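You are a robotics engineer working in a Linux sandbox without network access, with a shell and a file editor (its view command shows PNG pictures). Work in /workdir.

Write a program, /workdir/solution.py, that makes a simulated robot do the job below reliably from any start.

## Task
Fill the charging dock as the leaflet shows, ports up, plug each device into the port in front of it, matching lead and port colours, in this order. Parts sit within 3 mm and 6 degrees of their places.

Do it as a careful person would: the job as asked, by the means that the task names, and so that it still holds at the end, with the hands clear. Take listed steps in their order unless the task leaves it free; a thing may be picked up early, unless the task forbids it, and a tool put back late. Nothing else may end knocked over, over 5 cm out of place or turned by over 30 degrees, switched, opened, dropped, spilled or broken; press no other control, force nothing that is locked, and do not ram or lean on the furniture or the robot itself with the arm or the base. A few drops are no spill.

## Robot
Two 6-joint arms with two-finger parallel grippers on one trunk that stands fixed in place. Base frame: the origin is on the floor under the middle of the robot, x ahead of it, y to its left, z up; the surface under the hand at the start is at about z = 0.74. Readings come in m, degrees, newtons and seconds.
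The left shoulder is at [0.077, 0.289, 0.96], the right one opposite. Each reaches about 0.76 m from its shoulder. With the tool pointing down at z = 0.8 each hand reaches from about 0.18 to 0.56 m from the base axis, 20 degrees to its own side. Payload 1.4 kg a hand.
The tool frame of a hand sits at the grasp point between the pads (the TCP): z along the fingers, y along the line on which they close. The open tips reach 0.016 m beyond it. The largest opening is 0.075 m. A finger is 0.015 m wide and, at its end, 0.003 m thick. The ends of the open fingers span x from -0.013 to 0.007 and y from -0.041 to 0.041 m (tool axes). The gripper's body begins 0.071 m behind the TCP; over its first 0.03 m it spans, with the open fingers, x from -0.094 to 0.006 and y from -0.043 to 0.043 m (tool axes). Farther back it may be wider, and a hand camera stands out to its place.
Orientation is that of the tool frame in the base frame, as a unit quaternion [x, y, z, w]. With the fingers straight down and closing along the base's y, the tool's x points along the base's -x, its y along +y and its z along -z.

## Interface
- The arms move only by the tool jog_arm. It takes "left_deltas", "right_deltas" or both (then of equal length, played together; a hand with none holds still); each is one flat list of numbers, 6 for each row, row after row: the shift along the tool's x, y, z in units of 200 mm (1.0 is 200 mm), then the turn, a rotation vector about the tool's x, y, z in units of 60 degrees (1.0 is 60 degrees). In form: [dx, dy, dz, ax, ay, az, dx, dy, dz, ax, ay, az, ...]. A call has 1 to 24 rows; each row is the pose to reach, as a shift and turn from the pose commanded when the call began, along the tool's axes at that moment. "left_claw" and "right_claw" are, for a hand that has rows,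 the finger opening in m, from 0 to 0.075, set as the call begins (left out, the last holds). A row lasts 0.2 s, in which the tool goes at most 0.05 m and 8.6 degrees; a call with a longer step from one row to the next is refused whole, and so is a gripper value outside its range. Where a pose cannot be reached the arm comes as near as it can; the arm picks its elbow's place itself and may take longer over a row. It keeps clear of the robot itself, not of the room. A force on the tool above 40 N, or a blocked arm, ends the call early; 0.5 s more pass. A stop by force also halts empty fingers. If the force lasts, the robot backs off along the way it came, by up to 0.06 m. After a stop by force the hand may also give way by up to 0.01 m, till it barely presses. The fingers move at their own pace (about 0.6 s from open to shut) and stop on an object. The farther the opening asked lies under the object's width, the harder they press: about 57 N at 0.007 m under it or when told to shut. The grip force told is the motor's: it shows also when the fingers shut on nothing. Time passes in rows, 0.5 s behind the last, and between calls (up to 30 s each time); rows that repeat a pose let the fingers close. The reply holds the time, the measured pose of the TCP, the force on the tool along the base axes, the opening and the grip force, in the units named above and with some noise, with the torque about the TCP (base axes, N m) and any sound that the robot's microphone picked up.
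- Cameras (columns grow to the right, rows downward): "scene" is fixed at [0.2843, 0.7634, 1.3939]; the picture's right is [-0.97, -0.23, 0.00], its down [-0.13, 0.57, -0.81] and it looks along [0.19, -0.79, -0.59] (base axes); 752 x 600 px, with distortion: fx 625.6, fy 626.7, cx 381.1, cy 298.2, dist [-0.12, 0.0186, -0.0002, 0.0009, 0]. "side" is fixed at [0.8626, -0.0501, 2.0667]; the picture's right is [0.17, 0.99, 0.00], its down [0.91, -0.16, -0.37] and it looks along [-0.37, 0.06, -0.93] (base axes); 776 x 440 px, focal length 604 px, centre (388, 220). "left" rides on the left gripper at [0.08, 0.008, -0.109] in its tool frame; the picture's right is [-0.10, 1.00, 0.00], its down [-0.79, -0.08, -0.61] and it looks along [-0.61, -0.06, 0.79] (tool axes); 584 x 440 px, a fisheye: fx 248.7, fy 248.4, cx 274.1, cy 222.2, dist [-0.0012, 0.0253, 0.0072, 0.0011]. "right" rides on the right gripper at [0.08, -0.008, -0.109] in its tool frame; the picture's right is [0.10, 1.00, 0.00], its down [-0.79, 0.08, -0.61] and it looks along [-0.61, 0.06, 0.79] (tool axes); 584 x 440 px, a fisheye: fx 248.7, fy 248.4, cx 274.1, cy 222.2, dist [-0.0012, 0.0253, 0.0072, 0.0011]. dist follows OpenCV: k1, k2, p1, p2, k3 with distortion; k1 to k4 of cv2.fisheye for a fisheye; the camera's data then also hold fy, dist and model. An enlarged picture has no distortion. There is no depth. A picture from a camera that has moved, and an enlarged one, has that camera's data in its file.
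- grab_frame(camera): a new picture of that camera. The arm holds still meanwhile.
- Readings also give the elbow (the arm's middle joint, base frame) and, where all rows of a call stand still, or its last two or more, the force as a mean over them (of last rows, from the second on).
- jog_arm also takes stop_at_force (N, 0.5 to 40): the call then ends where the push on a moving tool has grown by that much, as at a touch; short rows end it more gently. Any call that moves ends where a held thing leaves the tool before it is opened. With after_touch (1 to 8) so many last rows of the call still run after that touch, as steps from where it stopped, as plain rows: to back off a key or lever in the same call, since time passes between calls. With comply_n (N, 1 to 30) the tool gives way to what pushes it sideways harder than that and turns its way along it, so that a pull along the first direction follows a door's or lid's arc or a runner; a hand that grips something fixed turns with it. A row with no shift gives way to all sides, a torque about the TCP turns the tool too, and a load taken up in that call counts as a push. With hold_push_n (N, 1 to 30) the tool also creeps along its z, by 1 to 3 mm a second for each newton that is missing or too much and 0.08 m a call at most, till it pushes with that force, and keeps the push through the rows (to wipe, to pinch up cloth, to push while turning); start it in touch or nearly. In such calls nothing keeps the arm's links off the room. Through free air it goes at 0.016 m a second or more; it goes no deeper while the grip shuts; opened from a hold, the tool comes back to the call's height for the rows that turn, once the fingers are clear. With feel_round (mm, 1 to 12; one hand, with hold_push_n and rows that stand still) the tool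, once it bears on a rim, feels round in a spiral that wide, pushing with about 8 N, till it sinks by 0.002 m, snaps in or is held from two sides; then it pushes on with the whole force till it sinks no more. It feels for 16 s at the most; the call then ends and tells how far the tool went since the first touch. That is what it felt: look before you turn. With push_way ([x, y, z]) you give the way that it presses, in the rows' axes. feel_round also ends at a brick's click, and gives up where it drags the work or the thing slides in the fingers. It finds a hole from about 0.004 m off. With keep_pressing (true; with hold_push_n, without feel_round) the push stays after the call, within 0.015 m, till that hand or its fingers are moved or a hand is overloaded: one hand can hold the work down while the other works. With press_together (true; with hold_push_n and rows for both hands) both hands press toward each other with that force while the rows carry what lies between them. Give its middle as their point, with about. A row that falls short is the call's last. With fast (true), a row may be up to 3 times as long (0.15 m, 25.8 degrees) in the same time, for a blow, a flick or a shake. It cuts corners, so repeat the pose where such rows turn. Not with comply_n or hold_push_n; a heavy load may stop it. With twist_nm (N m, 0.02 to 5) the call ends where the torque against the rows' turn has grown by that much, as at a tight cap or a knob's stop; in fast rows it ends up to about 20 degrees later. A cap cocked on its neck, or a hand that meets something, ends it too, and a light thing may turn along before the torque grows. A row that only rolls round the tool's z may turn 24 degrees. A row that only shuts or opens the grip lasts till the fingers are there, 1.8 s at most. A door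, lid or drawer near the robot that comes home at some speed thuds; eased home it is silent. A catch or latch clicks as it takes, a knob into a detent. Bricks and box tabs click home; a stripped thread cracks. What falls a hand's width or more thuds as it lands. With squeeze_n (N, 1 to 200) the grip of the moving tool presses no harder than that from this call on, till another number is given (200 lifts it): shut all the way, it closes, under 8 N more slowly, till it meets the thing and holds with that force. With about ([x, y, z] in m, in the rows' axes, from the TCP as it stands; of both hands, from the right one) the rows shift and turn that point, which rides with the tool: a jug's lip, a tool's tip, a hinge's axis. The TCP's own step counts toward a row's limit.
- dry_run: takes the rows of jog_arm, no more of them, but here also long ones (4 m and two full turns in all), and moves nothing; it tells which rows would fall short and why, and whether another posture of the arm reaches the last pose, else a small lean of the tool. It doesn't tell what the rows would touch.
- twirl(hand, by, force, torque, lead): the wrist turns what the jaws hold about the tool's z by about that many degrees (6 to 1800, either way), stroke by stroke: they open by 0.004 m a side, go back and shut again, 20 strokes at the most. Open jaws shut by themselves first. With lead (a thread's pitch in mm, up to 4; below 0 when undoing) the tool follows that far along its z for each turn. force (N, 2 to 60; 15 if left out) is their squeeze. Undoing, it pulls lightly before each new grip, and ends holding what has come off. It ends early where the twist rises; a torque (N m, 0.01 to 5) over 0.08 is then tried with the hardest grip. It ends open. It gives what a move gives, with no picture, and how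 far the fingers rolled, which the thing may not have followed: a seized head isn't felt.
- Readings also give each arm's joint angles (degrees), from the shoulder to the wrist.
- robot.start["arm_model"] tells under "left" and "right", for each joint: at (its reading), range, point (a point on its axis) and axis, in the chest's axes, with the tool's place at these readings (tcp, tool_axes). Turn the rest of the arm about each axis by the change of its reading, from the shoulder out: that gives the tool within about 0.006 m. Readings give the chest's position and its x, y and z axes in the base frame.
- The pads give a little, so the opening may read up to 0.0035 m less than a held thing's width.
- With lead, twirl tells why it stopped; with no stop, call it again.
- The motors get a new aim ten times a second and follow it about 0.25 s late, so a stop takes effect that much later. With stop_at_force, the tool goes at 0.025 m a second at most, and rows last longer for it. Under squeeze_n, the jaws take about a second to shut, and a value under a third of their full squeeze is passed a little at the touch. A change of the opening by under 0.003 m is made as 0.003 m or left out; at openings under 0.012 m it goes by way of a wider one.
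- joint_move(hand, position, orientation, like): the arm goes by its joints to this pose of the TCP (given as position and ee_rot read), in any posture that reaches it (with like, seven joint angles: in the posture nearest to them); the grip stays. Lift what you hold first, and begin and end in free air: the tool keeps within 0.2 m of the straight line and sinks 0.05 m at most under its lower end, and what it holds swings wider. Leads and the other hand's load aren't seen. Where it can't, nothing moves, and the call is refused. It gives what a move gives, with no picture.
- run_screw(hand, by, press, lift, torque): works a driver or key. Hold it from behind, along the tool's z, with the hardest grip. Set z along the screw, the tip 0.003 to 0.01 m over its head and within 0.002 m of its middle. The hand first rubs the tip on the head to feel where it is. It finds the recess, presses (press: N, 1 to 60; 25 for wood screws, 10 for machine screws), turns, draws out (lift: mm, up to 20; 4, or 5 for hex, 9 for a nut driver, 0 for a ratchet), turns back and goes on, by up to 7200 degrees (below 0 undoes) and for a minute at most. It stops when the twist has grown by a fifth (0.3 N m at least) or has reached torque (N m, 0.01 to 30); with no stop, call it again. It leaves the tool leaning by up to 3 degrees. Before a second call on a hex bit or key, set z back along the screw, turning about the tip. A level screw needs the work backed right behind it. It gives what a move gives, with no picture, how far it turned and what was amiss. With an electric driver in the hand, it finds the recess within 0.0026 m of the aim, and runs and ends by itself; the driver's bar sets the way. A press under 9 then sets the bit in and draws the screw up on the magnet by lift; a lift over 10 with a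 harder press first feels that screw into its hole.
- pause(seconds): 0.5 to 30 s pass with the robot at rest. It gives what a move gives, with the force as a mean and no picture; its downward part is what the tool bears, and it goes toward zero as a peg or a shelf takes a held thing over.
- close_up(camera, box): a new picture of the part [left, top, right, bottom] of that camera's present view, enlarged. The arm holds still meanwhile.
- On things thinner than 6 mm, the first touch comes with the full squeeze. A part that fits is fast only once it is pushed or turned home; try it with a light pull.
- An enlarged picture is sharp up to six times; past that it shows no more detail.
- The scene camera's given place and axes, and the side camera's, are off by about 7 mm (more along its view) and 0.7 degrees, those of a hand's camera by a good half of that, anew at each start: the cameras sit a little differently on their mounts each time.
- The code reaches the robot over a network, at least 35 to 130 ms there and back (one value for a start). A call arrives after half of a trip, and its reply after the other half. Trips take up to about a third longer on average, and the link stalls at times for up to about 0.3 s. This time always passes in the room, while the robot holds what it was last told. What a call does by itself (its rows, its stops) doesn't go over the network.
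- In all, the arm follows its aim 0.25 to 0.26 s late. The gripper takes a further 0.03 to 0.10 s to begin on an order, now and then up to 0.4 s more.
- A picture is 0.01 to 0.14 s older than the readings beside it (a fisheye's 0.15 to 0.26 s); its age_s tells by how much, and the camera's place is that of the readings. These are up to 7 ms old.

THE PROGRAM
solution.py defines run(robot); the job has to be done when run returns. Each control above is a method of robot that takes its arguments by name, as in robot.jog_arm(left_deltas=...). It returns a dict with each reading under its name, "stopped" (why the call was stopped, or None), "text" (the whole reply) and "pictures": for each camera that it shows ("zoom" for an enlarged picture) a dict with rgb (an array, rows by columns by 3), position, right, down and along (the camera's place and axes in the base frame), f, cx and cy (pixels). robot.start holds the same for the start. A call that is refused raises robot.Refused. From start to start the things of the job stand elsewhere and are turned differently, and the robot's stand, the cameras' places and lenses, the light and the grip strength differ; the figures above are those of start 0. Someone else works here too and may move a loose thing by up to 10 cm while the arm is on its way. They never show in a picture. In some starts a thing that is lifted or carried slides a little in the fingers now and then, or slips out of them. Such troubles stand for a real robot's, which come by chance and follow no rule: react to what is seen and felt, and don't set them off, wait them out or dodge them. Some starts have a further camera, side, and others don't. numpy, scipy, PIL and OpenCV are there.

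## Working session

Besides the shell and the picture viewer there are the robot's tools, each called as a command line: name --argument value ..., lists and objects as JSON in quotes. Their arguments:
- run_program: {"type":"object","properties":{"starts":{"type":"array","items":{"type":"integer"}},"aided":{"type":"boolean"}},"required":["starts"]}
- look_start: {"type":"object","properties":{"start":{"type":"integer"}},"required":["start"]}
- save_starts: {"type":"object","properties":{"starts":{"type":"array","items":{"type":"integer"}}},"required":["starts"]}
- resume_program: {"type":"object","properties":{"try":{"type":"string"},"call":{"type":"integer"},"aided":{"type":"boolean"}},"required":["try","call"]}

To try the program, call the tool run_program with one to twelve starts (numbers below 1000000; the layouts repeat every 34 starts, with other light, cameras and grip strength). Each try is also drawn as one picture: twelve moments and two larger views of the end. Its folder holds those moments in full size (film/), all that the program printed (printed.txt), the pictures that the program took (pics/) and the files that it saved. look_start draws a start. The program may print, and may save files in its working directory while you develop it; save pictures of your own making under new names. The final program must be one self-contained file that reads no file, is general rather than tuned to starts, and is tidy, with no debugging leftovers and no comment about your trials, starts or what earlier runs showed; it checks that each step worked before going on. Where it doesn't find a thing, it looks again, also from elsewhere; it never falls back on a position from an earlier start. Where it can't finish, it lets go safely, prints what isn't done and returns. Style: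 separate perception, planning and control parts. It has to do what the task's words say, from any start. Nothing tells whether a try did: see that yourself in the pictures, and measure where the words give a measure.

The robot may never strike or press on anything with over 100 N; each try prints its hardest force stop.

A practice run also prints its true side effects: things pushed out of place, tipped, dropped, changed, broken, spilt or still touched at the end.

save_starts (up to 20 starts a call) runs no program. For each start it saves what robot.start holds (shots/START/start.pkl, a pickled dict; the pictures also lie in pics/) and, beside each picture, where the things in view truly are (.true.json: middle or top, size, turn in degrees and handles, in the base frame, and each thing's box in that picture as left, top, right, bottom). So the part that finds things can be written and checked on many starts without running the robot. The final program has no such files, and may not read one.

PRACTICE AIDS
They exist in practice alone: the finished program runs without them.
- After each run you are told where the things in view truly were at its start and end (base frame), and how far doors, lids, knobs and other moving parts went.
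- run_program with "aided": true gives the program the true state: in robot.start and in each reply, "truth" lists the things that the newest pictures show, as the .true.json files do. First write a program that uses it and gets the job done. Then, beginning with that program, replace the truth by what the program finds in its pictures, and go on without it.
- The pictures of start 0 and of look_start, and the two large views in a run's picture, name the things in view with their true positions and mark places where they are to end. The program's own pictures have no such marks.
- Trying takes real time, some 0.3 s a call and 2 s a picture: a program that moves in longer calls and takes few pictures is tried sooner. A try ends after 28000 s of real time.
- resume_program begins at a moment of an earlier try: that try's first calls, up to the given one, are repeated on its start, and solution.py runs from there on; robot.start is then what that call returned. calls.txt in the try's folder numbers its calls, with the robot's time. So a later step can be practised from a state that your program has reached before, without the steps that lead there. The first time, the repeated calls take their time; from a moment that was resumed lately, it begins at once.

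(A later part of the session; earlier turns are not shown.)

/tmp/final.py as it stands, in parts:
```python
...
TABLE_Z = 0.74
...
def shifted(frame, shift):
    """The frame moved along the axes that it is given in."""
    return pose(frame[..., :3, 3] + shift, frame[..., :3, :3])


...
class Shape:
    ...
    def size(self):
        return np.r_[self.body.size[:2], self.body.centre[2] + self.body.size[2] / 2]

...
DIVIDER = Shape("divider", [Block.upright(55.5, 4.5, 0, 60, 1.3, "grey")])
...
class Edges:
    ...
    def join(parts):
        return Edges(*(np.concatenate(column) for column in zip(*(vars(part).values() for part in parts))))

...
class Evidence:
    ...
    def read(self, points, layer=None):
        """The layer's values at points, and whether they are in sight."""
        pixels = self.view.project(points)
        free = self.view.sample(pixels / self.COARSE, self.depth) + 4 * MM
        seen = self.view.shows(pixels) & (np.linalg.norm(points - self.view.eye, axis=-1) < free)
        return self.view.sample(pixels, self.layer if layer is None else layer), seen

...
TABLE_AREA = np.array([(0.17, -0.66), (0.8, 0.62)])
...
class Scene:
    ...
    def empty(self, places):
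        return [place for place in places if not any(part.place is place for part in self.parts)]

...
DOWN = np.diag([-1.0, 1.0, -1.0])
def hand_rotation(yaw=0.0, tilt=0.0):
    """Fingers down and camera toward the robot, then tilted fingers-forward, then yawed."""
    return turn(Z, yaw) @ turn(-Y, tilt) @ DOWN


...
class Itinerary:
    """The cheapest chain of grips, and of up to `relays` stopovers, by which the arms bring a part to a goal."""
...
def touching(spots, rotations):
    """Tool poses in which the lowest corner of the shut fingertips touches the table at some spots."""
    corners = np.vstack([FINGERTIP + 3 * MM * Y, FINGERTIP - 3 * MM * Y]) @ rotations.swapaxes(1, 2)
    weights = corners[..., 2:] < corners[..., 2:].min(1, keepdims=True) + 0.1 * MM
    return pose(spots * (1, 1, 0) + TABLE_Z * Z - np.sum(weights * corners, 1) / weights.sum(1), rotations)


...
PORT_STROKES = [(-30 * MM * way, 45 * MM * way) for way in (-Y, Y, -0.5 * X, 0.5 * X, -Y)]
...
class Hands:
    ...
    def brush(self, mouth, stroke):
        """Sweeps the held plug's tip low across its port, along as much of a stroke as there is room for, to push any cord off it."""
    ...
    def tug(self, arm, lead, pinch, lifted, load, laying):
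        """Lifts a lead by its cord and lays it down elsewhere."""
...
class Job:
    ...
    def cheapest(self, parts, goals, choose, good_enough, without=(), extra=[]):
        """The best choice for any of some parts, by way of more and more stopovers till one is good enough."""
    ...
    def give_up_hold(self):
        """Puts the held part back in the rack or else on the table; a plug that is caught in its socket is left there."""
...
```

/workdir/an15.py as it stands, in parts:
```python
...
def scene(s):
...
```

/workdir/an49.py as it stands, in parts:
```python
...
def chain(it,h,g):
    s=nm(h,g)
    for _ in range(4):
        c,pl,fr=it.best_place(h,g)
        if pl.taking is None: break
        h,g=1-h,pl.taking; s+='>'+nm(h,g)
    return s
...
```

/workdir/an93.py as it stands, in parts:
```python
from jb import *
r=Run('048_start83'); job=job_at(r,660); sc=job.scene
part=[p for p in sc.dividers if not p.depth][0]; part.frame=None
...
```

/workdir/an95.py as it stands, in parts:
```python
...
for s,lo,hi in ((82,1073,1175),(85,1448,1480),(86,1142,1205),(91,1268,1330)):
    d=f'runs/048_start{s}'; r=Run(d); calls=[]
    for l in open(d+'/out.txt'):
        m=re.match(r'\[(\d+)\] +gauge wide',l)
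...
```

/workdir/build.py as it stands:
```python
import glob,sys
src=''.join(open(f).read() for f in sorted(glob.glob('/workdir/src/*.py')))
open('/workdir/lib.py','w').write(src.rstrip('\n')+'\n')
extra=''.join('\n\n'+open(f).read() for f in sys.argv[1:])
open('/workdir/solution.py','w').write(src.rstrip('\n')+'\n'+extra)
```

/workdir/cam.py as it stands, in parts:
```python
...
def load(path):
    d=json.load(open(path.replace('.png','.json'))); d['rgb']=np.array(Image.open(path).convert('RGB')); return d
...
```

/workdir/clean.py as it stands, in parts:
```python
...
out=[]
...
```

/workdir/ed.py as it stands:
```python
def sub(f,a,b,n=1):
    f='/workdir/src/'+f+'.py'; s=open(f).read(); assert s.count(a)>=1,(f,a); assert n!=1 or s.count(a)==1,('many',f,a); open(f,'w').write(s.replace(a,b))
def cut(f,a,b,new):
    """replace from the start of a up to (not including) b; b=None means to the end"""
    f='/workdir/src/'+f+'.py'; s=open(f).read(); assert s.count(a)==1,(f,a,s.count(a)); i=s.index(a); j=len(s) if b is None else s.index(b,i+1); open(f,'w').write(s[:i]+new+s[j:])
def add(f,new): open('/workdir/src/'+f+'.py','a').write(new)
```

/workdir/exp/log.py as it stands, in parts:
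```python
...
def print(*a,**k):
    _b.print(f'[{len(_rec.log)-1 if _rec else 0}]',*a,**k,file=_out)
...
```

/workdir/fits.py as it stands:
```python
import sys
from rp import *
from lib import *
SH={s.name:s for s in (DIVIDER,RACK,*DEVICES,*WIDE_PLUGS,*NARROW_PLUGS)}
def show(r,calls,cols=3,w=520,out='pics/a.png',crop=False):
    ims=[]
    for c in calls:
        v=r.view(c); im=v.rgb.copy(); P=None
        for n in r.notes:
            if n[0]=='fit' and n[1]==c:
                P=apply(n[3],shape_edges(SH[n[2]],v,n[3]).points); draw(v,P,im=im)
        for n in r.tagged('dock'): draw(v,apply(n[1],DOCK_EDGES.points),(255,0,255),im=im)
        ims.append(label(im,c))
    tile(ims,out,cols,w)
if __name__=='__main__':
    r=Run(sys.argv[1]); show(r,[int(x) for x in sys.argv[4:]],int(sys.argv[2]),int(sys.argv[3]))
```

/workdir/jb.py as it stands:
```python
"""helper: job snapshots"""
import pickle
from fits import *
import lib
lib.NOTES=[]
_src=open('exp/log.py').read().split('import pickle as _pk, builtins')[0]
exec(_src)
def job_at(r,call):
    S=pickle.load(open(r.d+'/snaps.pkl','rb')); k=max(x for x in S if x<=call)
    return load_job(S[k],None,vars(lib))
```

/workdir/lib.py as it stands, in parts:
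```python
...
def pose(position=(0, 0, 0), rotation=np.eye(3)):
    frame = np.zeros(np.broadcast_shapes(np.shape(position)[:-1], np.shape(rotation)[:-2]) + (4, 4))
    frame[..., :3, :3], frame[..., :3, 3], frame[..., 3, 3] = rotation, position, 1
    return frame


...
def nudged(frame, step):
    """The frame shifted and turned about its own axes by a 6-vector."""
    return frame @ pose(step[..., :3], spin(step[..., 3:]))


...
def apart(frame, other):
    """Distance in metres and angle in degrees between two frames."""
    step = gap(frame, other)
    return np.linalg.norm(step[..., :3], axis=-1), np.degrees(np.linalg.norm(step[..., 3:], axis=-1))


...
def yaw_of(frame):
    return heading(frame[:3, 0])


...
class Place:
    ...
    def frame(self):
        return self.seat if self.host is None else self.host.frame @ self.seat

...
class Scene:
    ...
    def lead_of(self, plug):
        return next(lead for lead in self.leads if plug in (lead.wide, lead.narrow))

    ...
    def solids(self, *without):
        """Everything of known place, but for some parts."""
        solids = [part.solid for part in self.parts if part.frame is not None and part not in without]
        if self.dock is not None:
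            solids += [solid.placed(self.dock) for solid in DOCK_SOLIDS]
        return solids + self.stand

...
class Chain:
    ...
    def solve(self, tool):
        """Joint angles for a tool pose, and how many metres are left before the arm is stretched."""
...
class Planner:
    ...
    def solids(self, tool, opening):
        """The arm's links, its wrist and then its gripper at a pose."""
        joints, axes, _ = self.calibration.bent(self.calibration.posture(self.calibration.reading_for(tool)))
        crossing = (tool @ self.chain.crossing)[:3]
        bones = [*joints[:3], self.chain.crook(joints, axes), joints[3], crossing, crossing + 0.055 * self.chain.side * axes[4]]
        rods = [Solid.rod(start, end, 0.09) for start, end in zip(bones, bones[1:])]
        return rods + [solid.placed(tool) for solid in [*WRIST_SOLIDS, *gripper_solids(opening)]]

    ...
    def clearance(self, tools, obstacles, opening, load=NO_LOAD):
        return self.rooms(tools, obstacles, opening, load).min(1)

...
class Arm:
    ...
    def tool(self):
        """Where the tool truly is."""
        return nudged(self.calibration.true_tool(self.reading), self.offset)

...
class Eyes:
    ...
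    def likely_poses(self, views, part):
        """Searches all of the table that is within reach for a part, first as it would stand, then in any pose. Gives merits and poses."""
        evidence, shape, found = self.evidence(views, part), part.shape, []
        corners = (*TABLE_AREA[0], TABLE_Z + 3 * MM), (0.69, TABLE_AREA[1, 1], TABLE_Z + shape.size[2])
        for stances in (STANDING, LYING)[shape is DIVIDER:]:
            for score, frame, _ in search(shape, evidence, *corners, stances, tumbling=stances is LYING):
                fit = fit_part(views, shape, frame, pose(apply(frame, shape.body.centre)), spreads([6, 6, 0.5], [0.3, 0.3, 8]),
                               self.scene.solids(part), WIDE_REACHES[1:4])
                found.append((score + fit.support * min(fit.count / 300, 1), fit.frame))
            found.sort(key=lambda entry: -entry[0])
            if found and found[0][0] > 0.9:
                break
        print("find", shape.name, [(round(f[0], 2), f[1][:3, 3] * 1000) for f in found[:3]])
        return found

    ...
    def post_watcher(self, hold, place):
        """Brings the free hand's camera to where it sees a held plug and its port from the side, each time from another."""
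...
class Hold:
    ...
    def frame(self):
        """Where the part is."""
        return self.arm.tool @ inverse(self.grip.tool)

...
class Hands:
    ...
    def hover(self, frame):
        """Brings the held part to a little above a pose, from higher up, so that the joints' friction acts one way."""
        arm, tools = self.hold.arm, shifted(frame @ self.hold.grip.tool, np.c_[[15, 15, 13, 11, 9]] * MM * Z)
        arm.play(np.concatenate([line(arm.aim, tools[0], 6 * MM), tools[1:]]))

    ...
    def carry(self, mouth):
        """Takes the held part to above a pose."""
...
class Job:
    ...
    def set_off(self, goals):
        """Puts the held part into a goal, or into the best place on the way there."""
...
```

```bash
cd /workdir; python3 - <<'E'
import glob,json
import numpy as np
xs=set()
for f in glob.glob('/workdir/shots/*/pics/*.true.json'):
    for t in json.load(open(f))['things']:
        if ('batt' in t['name'] or 'speak' in t['name'] or 'phone' in t['name']): xs.add((t['centre'][0],t['centre'][1],t['name'],f.split('/')[3]))
print(sorted(xs)[-8:])
E
cat > mock.py <<'E'
"""kinematic stand-in: pictures are not available"""
from jb import *
from scipy.spatial.transform import Rotation
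np.set_printoptions(suppress=True,precision=2,linewidth=200)
lib.U=np.r_[[1000]*3,[57.3]*3]
class Mock:
    class Refused(Exception): pass
    def __init__(s,job): s.job=job; s.n=0
    def jog_arm(s,**kw):
        a=[a for a in s.job.arms if a.name+'_deltas' in kw][0]; n=a.name; s.n+=1
        d=np.array(kw[n+'_deltas']).reshape(-1,6)*lib.ROW_UNITS
        rows=np.concatenate([a.command[None],lib.nudged(a.command,d)]); dist,ang=lib.apart(rows[:-1],rows[1:])
        if dist.max()>0.05 or ang.max()>8.6: raise s.Refused(f'{dist.max()} {ang.max()}')
        t=rows[-1]; q=np.zeros(7); q[lib.JOINTS]=a.chain.solve(t)[0]
        return {n+'_position':t[:3,3],n+'_ee_rot':Rotation.from_matrix(t[:3,:3]).as_quat(),n+'_width':kw.get(n+'_claw',a.opening),n+'_ft_force':[0,0,0],n+'_finger_force':8,n+'_joint angles':q,'stopped':None,'text':''}
def mocked(r,call):
    job=job_at(r,call); m=Mock(job)
    for a in job.arms: a.robot=m
    return job
E
cat > an96.py <<'E'
from mock import *
import time,re
for s in (85,82,91,92):
    r=Run(f'048_start{s}')
    for l in open(r.d+'/out.txt'):
        m=re.match(r'\[(\d+)\] PUT \S+ True',l)
        if not m: continue
        job=mocked(r,int(m[1])); hold=job.hands.hold
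        if hold is None or not hold.part.shape.is_plug: continue
        goal=dict(job.scene.lead_of(hold.part).ends)[hold.part]
        def put(place,frame):
            mouth=frame@lib.pose(place.depth*Z); t=time.time(); job.hands.carry(mouth); t1=time.time(); job.eyes.post_watcher(hold,place); job.hands.hover(mouth)
            w=hold.arm.partner; eye=(w.tool@w.calibration.mount)[:3,3]
            print(s,m[1],hold.part.shape.name,'dist',np.linalg.norm(eye-mouth[:3,3]).round(3),'room',hold.arm.planner.clearance(hold.arm.tool[None],w.solids(),0.02)*1000,w.planner.clearance(w.tool[None],hold.arm.solids(),w.opening)*1000,round(t1-t,1),round(time.time()-t1,1))
        job.hands.put=put
        lib.print=lambda *a: print(*a) if a[0]=='  WATCH' else None
        try: job.set_off([goal])
        except lib.Setback as e: print('SETBACK',e)
E
time python3 an96.py
```

```text
[(0.632, 0.063, 'slim battery pack', '17'), (0.635, -0.023, 'big battery pack', '28'), (0.639, -0.03, 'slim battery pack', '11'), (0.643, -0.023, 'big battery pack', '4'), (0.652, 0.027, 'pocket speaker', '20'), (0.654, 0.097, 'pocket speaker', '12'), (0.661, -0.145, 'slim battery pack', '14'), (0.662, 0.346, 'pocket speaker', '18')]
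  WATCH 88 59 [ 0.12 -0.84  0.52] -0.62
85 1054 wide white plug dist 0.336 room [32.] [32.] 0.3 1.1
  WATCH 49 49 [-0.16 -0.82  0.55] -0.58
85 1118 narrow white plug dist 0.346 room [32.] [32.] 0.3 1.2
  WATCH 172 69 [-0.47  0.7   0.53] -0.64
85 1212 wide blue plug dist 0.336 room [32.] [32.] 0.8 1.1
  WATCH 23 16 [0.2  0.85 0.48] -0.58
85 1285 wide blue plug dist 0.34 room [32.] [32.] 0.6 1.0
  WATCH 22 22 [-0.48 -0.73  0.48] -0.5
85 1358 narrow blue plug dist 0.357 room [32.] [32.] 0.8 1.1
  WATCH 39 19 [-0.29  0.85  0.45] -0.61
85 1443 wide yellow plug dist 0.32 room [32.] [32.] 2.7 1.1
  WATCH 115 112 [-0.29  0.85  0.45] -0.61
85 1588 wide yellow plug dist 0.32 room [32.] [32.] 2.8 1.2
  WATCH 29 24 [-0.29  0.85  0.45] -0.6
85 1820 wide yellow plug dist 0.32 room [32.] [32.] 0.6 1.1
  WATCH 84 73 [-0.2   0.86  0.46] -0.61
85 2013 narrow yellow plug dist 0.326 room [32.] [32.] 0.7 0.9
  WATCH 87 60 [ 0.12 -0.84  0.52] -0.61
82 564 wide red plug dist 0.336 room [32.] [32.] 0.3 1.1
  WATCH 42 42 [-0.19 -0.89  0.42] -0.55
82 619 narrow red plug dist 0.321 room [32.] [32.] 0.3 1.1
  WATCH 56 25 [-0.32  0.84  0.44] -0.6
82 704 wide white plug dist 0.32 room [32.] [32.] 1.2 1.2
  WATCH 33 33 [-0.25 -0.88  0.41] -0.56
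82 770 narrow white plug dist 0.321 room [32.] [32.] 0.4 1.1
  WATCH 38 22 [-0.28  0.85  0.45] -0.61
82 854 wide blue plug dist 0.32 room [32.] [32.] 1.4 1.1
  WATCH 325 310 [-0.82  0.27  0.5 ] -0.6
82 920 narrow blue plug dist 0.333 room [32.] [32.] 1.8 0.9
  WATCH 25 9 [-0.16 -0.88  0.46] -0.39
82 969 narrow blue plug dist 0.287 room [32.] [32.] 1.6 1.2
  WATCH 75 28 [-0.27  0.82  0.51] -0.61
82 1068 wide yellow plug dist 0.343 room [32.] [32.] 2.6 1.3
  WATCH 243 236 [-0.8   0.4   0.45] -0.56
82 1296 wide yellow plug dist 0.347 room [32.] [32.] 0.8 1.3
  WATCH 83 46 [-0.27  0.82  0.51] -0.61
82 1344 wide yellow plug dist 0.343 room [32.] [32.] 2.9 1.3
  WATCH 180 136 [-0.27  0.82  0.51] -0.61
82 1420 wide yellow plug dist 0.343 room [32.] [32.] 0.0 1.1
  WATCH 138 126 [-0.29  0.85  0.44] -0.6
82 1552 narrow yellow plug dist 0.32 room [32.] [32.] 1.1 0.6
  WATCH 79 74 [0.12 0.83 0.54] -0.61
91 655 wide red plug dist 0.28 room [32.] [32.] 1.3 1.0
  WATCH 35 35 [-0.42 -0.76  0.49] -0.54
91 728 narrow red plug dist 0.358 room [32.] [32.] 0.5 1.1
  WATCH 61 27 [-0.17  0.85  0.5 ] -0.63
91 904 wide white plug dist 0.318 room [32.] [32.] 1.9 1.0
  WATCH 26 26 [-0.23 -0.88  0.41] -0.55
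91 959 narrow white plug dist 0.321 room [32.] [32.] 0.4 1.1
  WATCH 51 26 [-0.29  0.85  0.44] -0.6
91 1040 wide blue plug dist 0.32 room [32.] [32.] 1.4 1.1
  WATCH 350 336 [-0.82  0.26  0.5 ] -0.61
91 1102 narrow blue plug dist 0.333 room [32.] [32.] 0.9 0.9
  WATCH 103 56 [-0.25  0.85  0.45] -0.61
91 1264 wide yellow plug dist 0.32 room [32.] [32.] 1.9 2.1
  WATCH 152 142 [-0.31  0.84  0.44] -0.6
91 1399 narrow yellow plug dist 0.32 room [32.] [32.] 1.2 0.6
  WATCH 90 75 [ 0.15 -0.85  0.5 ] -0.59
92 434 wide red plug dist 0.287 room [32.] [32.] 0.3 1.1
  WATCH 99 99 [-0.26 -0.85  0.47] -0.61
92 491 narrow red plug dist 0.35 room [32.] [32.] 0.1 0.8
  WATCH 80 22 [-0.38 -0.79  0.48] -0.56
92 600 wide white plug dist 0.344 room [32.] [32.] 0.3 1.0
  WATCH 114 114 [-0.29 -0.83  0.47] -0.6
92 663 narrow white plug dist 0.35 room [32.] [32.] 0.1 1.3
  WATCH 65 51 [ 0.05 -0.87  0.49] -0.57
92 745 wide blue plug dist 0.287 room [32.] [32.] 0.3 1.4
  WATCH 27 27 [-0.42 -0.77  0.49] -0.5
92 801 narrow blue plug dist 0.358 room [32.] [32.] 0.4 1.3
  WATCH 46 17 [-0.33  0.84  0.44] -0.59
92 885 wide yellow plug dist 0.32 room [32.] [32.] 1.5 1.1
  WATCH 23 23 [-0.23 -0.88  0.41] -0.54
92 939 narrow yellow plug dist 0.321 room [32.] [32.] 0.5 1.4
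real	1m21.440s
user	1m35.888s
sys	0m0.661s
```

```bash
cd /workdir; cat > /tmp/e5.py <<'E'
from ed import *
sub('72_eyes','''        """Searches all of the table that is within reach for a part,''','''        """Searches the table for a part,''')
sub('72_eyes','(0.69, TABLE_AREA[1, 1], TABLE_Z + shape.size[2])','(*TABLE_AREA[1] - 0.1 * (shape is DIVIDER), TABLE_Z + shape.size[2])')
E
python3 - <<'E'
import sys; sys.path.insert(0,'/workdir'); exec(open('/tmp/e5.py').read())
E
python3 build.py exp/log.py
cat > an97.py <<'E'
from mock import *
r=Run('048_start92'); job=mocked(r,885); hold=job.hands.hold; lead=job.scene.lead_of(hold.part)
def put(place,frame):
    mouth=frame@lib.pose(place.depth*Z); job.hands.carry(mouth); job.eyes.post_watcher(hold,place); job.hands.hover(mouth); job.hands.brush(mouth,lib.PORT_STROKES[0])
job.hands.put=put; job.set_off([lead.port])
job=mocked(r,885); job.hands.hold=None; arm=job.arms[1]; arm.load=lib.NO_LOAD; lead=job.scene.leads[3]
t=lib.touching(np.array([[0.35,-0.4,0]]),lib.hand_rotation(0,15)[None])[0]
job.hands.tug(arm,lead,t,lib.shifted(t,0.15*Z),lib.NO_LOAD,lib.shifted(t,np.c_[[0.16,0.15,0.14]]*Z))
r=Run('048_start83'); import re
c=[int(m[1]) for m in re.finditer(r'\[(\d+)\] PUT',open(r.d+'/out.txt').read())]; print(c)
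for k in c[:7]:
    job=mocked(r,k); job.hands.put=lambda p,f: print('put',f[:3,3],p.host is job.scene.rack); job.hands.lay_aside=lambda f: print('aside',f[:3,3]); job.give_up_hold()
print(''.join(l for l in open(r.d+'/out.txt') if 'PICK' in l or 'SETB' in l)[:1500])
c=[int(m[1]) for m in re.finditer(r'\[(\d+)\] PICK div',open(r.d+'/out.txt').read())]
for k in c[:6]:
    job=mocked(r,k); sc=job.scene; goal=sc.empty(sc.slots)[-1]
    cost,hand,grip,play,part=job.cheapest([p for p in sc.dividers if p.place not in sc.slots],[goal],lib.Itinerary.best_grip,11)
    print(k,round(cost,1),hand,Rotation.from_matrix((part.grip_frame @ grip.tool)[:3, :3] @ DOWN).as_euler("ZYX", True),part.frame[:3,3])
E
python3 an97.py; python3 clean.py /tmp/final.py
```

```text
PUT 0.6 True [425.11 -65.1  767.3 ]
  WATCH 46 17 [-0.33  0.84  0.44] -0.59
  brush [-0.21 30.   14.8   0.    0.    0.  ] [0 0 0]
  brush [-0.21 30.    4.8   0.    0.    0.  ] [0 0 0]
  brush [-0.21 30.    1.8   0.    0.    0.  ] [0 0 0]
  brush [  0.31 -45.     1.8    0.     0.     0.  ] [0 0 0]
  touch 1 [-0. -0.  1.] [0 0 0] 0
  touch -2 [-0. -0. -2.] [0 0 0] 0
  touch -5 [-0. -0. -5.] [0 0 0] 0
  touch -8 [-0. -0. -8.] [0 0 0] 0
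  touch -11 [ -0.  -0. -11.] [0 0 0] 0
  touch -14 [ -0.  -0. -14.] [0 0 0] 0
  pinched 1.7 8
  pinched 1.7 8
  pinched 1.7 8
  laid 1.7 8
[79, 116, 154, 194, 261, 291, 310, 341, 345, 399, 574]
PUT 0.2 True [573.64 283.49 745.  ]
put [0.57 0.28 0.75] True
PUT 5.6 False [556.57  18.11 760.  ]
put [0.56 0.02 0.76] False
PUT 0.3 True [564.98 175.84 745.  ]
put [0.56 0.18 0.75] True
PUT 6.7 False [556.23 -93.89 760.  ]
put [ 0.56 -0.09  0.76] False
PUT 0.3 True [564.98 175.84 745.  ]
put [0.56 0.18 0.75] True
ASIDE big battery pack 1.2 [254.31  11.94 740.11] [-0.01  0.    1.  ]
aside [0.25 0.01 0.74]
PUT 0.2 True [567.86 211.72 745.  ]
put [0.57 0.21 0.75] True
[71] PICK divider 11.6 left [ -4.6 -30.    0. ] 0.016
[104] PICK divider 6.3 right [  1.15 -40.14  -1.43] 0.016
[145] PICK divider 12.0 left [ -4.6 -53.    0. ] 0.016
[183] PICK divider 5.7 right [  0.18 -20.38   0.23] 0.016
[253] PICK divider 7.0 left [ -4.6 -53.    0. ] 0.016
[282] PICK big battery pack 6.4 right [ -1.02 -20.04  -0.04] 0.016
[300] PICK divider 6.3 left [ -4.6 -40.    0. ] 0.016
[326] PICK divider 10.9 left [-94.6 -40.   -0. ] 0.016
[344] SETBACK the divider is not in the hand as it should be
[349] SETBACK the divider is not in the hand as it should be
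[392] PICK big battery pack 6.5 left [-134.56  -20.09    0.19] 0.016
[408] PICK divider 14.6 left [  0.27 -45.35  -0.35] 0.016
[409] SETBACK no free way for the arm
[488] SETBACK the divider is nowhere to be seen
[535] SETBACK the divider is nowhere to be seen
[564] PICK divider 13.4 left [-1.3   2.75  1.44] 0.016
[567] PICK divider 13.5 left [-0.08  4.56  1.08] 0.016
[599] SETBACK the divider is not where it was
[646] SETBACK no way for the divider
[699] SETBACK the divider is nowhere to be seen
[743] SETBACK the divider is nowhere to be seen
[797] SETBACK no way for the divider
[847] SETBACK the divider is nowhere to be seen

71 11.6 0 [ -4.6 -30.    0. ] [0.57 0.28 0.75]
104 12.0 0 [ -4.6 -53.    0. ] [0.56 0.18 0.75]
145 12.0 0 [ -4.6 -53.    0. ] [0.56 0.18 0.75]
183 33.6 0 [ -4.6 -30.    0. ] [0.57 0.25 0.75]
253 7.0 0 [ -4.6 -53.    0. ] [0.57 0.21 0.75]
300 6.3 0 [ -4.6 -40.    0. ] [0.57 0.25 0.75]
undefined set()
3288 lines; longest 145
```

```bash
cd /workdir; cat > an98.py <<'E'
from mock import *
r=Run('048_start83')
job=mocked(r,326); sc=job.scene; print([sc.slots.index(s) for s in sc.empty(sc.slots)]); goal=sc.empty(sc.slots)[-1]
cost,hand,grip,play,part=job.cheapest([p for p in sc.dividers if p.place not in sc.slots],[goal],lib.Itinerary.best_grip,11)
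print(round(cost,1),hand,Rotation.from_matrix((part.grip_frame @ grip.tool)[:3, :3] @ DOWN).as_euler("ZYX", True),part.frame[:3,3])
for d in sc.devices: print(d.shape.name,d.frame[:3,3],lib.yaw_of(d.frame))
E
python3 an98.py; sed -n '/^\[326\]/,/^\[350\]/p' runs/048_start83/out.txt | cut -c1-150
```

```text
[0]
15.3 0 [-94.6 -40.   -0. ] [0.56 0.14 0.75]
phone [0.56 0.1  0.75] -4.599063122558852
big battery pack [ 0.31 -0.04  0.74] 45.33710487092019
slim battery pack [ 0.43 -0.16  0.74] 159.3577355764748
speaker [0.58 0.36 0.74] 79.79803847142429
[326]    anchor 0.81 156 [-0.96 -2.46  0.1   0.07  0.14 -0.09]
[326]   measure divider 0.68 28 1.0 [ 0.16 -0.22  0.25 -0.   -0.33  0.04]
[326] PICK divider 10.9 left [-94.6 -40.   -0. ] 0.016
[330]    anchor 0.78 91 [ 0.36  1.59 -0.86 -0.11 -0.08 -0.01]
[330]   measure divider 0.71 37 0.0 [-0.01  0.04  0.3  -1.1   0.13 -0.3 ]
[332]    anchor 0.81 122 [-0.83  1.22 -1.09 -0.03  0.22 -0.07]
[332]   measure divider 0.68 30 0.19 [-0.16  0.01  0.09  0.34 -0.05  0.83]
[334]    anchor 0.94 256 [-1.92 -0.9   0.79  0.19 -0.05 -0.16]
[334]   measure divider 0.93 25 0.08 [-0.13  0.15 -0.02 -0.13 -0.29 -0.03]
[336]    anchor 0.75 86 [ 0.7   1.06 -0.44 -0.08 -0.13 -0.04]
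[336]   measure divider 0.71 37 0.0 [ 0.15  0.    0.32 -0.87  0.36 -0.15]
[340]   gripped 55.1 55.5 [ 6.5 -0.8 -0.2]
[341] PUT 1.7 True [556.57  18.11 760.  ]
[344]   gauge divider 1 0.0 0 0.0 [-0.  0.  0.  0.  0.  0.]
[344] SETBACK the divider is not in the hand as it should be
[345] PUT 4.7 True [556.57  18.11 760.  ]
[349]   gauge divider 1 0.0 0 0.0 [ 0.  0.  0. -0.  0.  0.]
[349] SETBACK the divider is not in the hand as it should be
[350] ASIDE divider 1.2 [393.89  40.01 740.1 ] [ 0. -0.  1.]
```

```bash
cd /workdir; python3 build.py exp/log.py; rm -rf src_049; cp -r src src_049; df -h . | tail -1
```

```text
/dev/vda        252G   12G   71G  14% /
```

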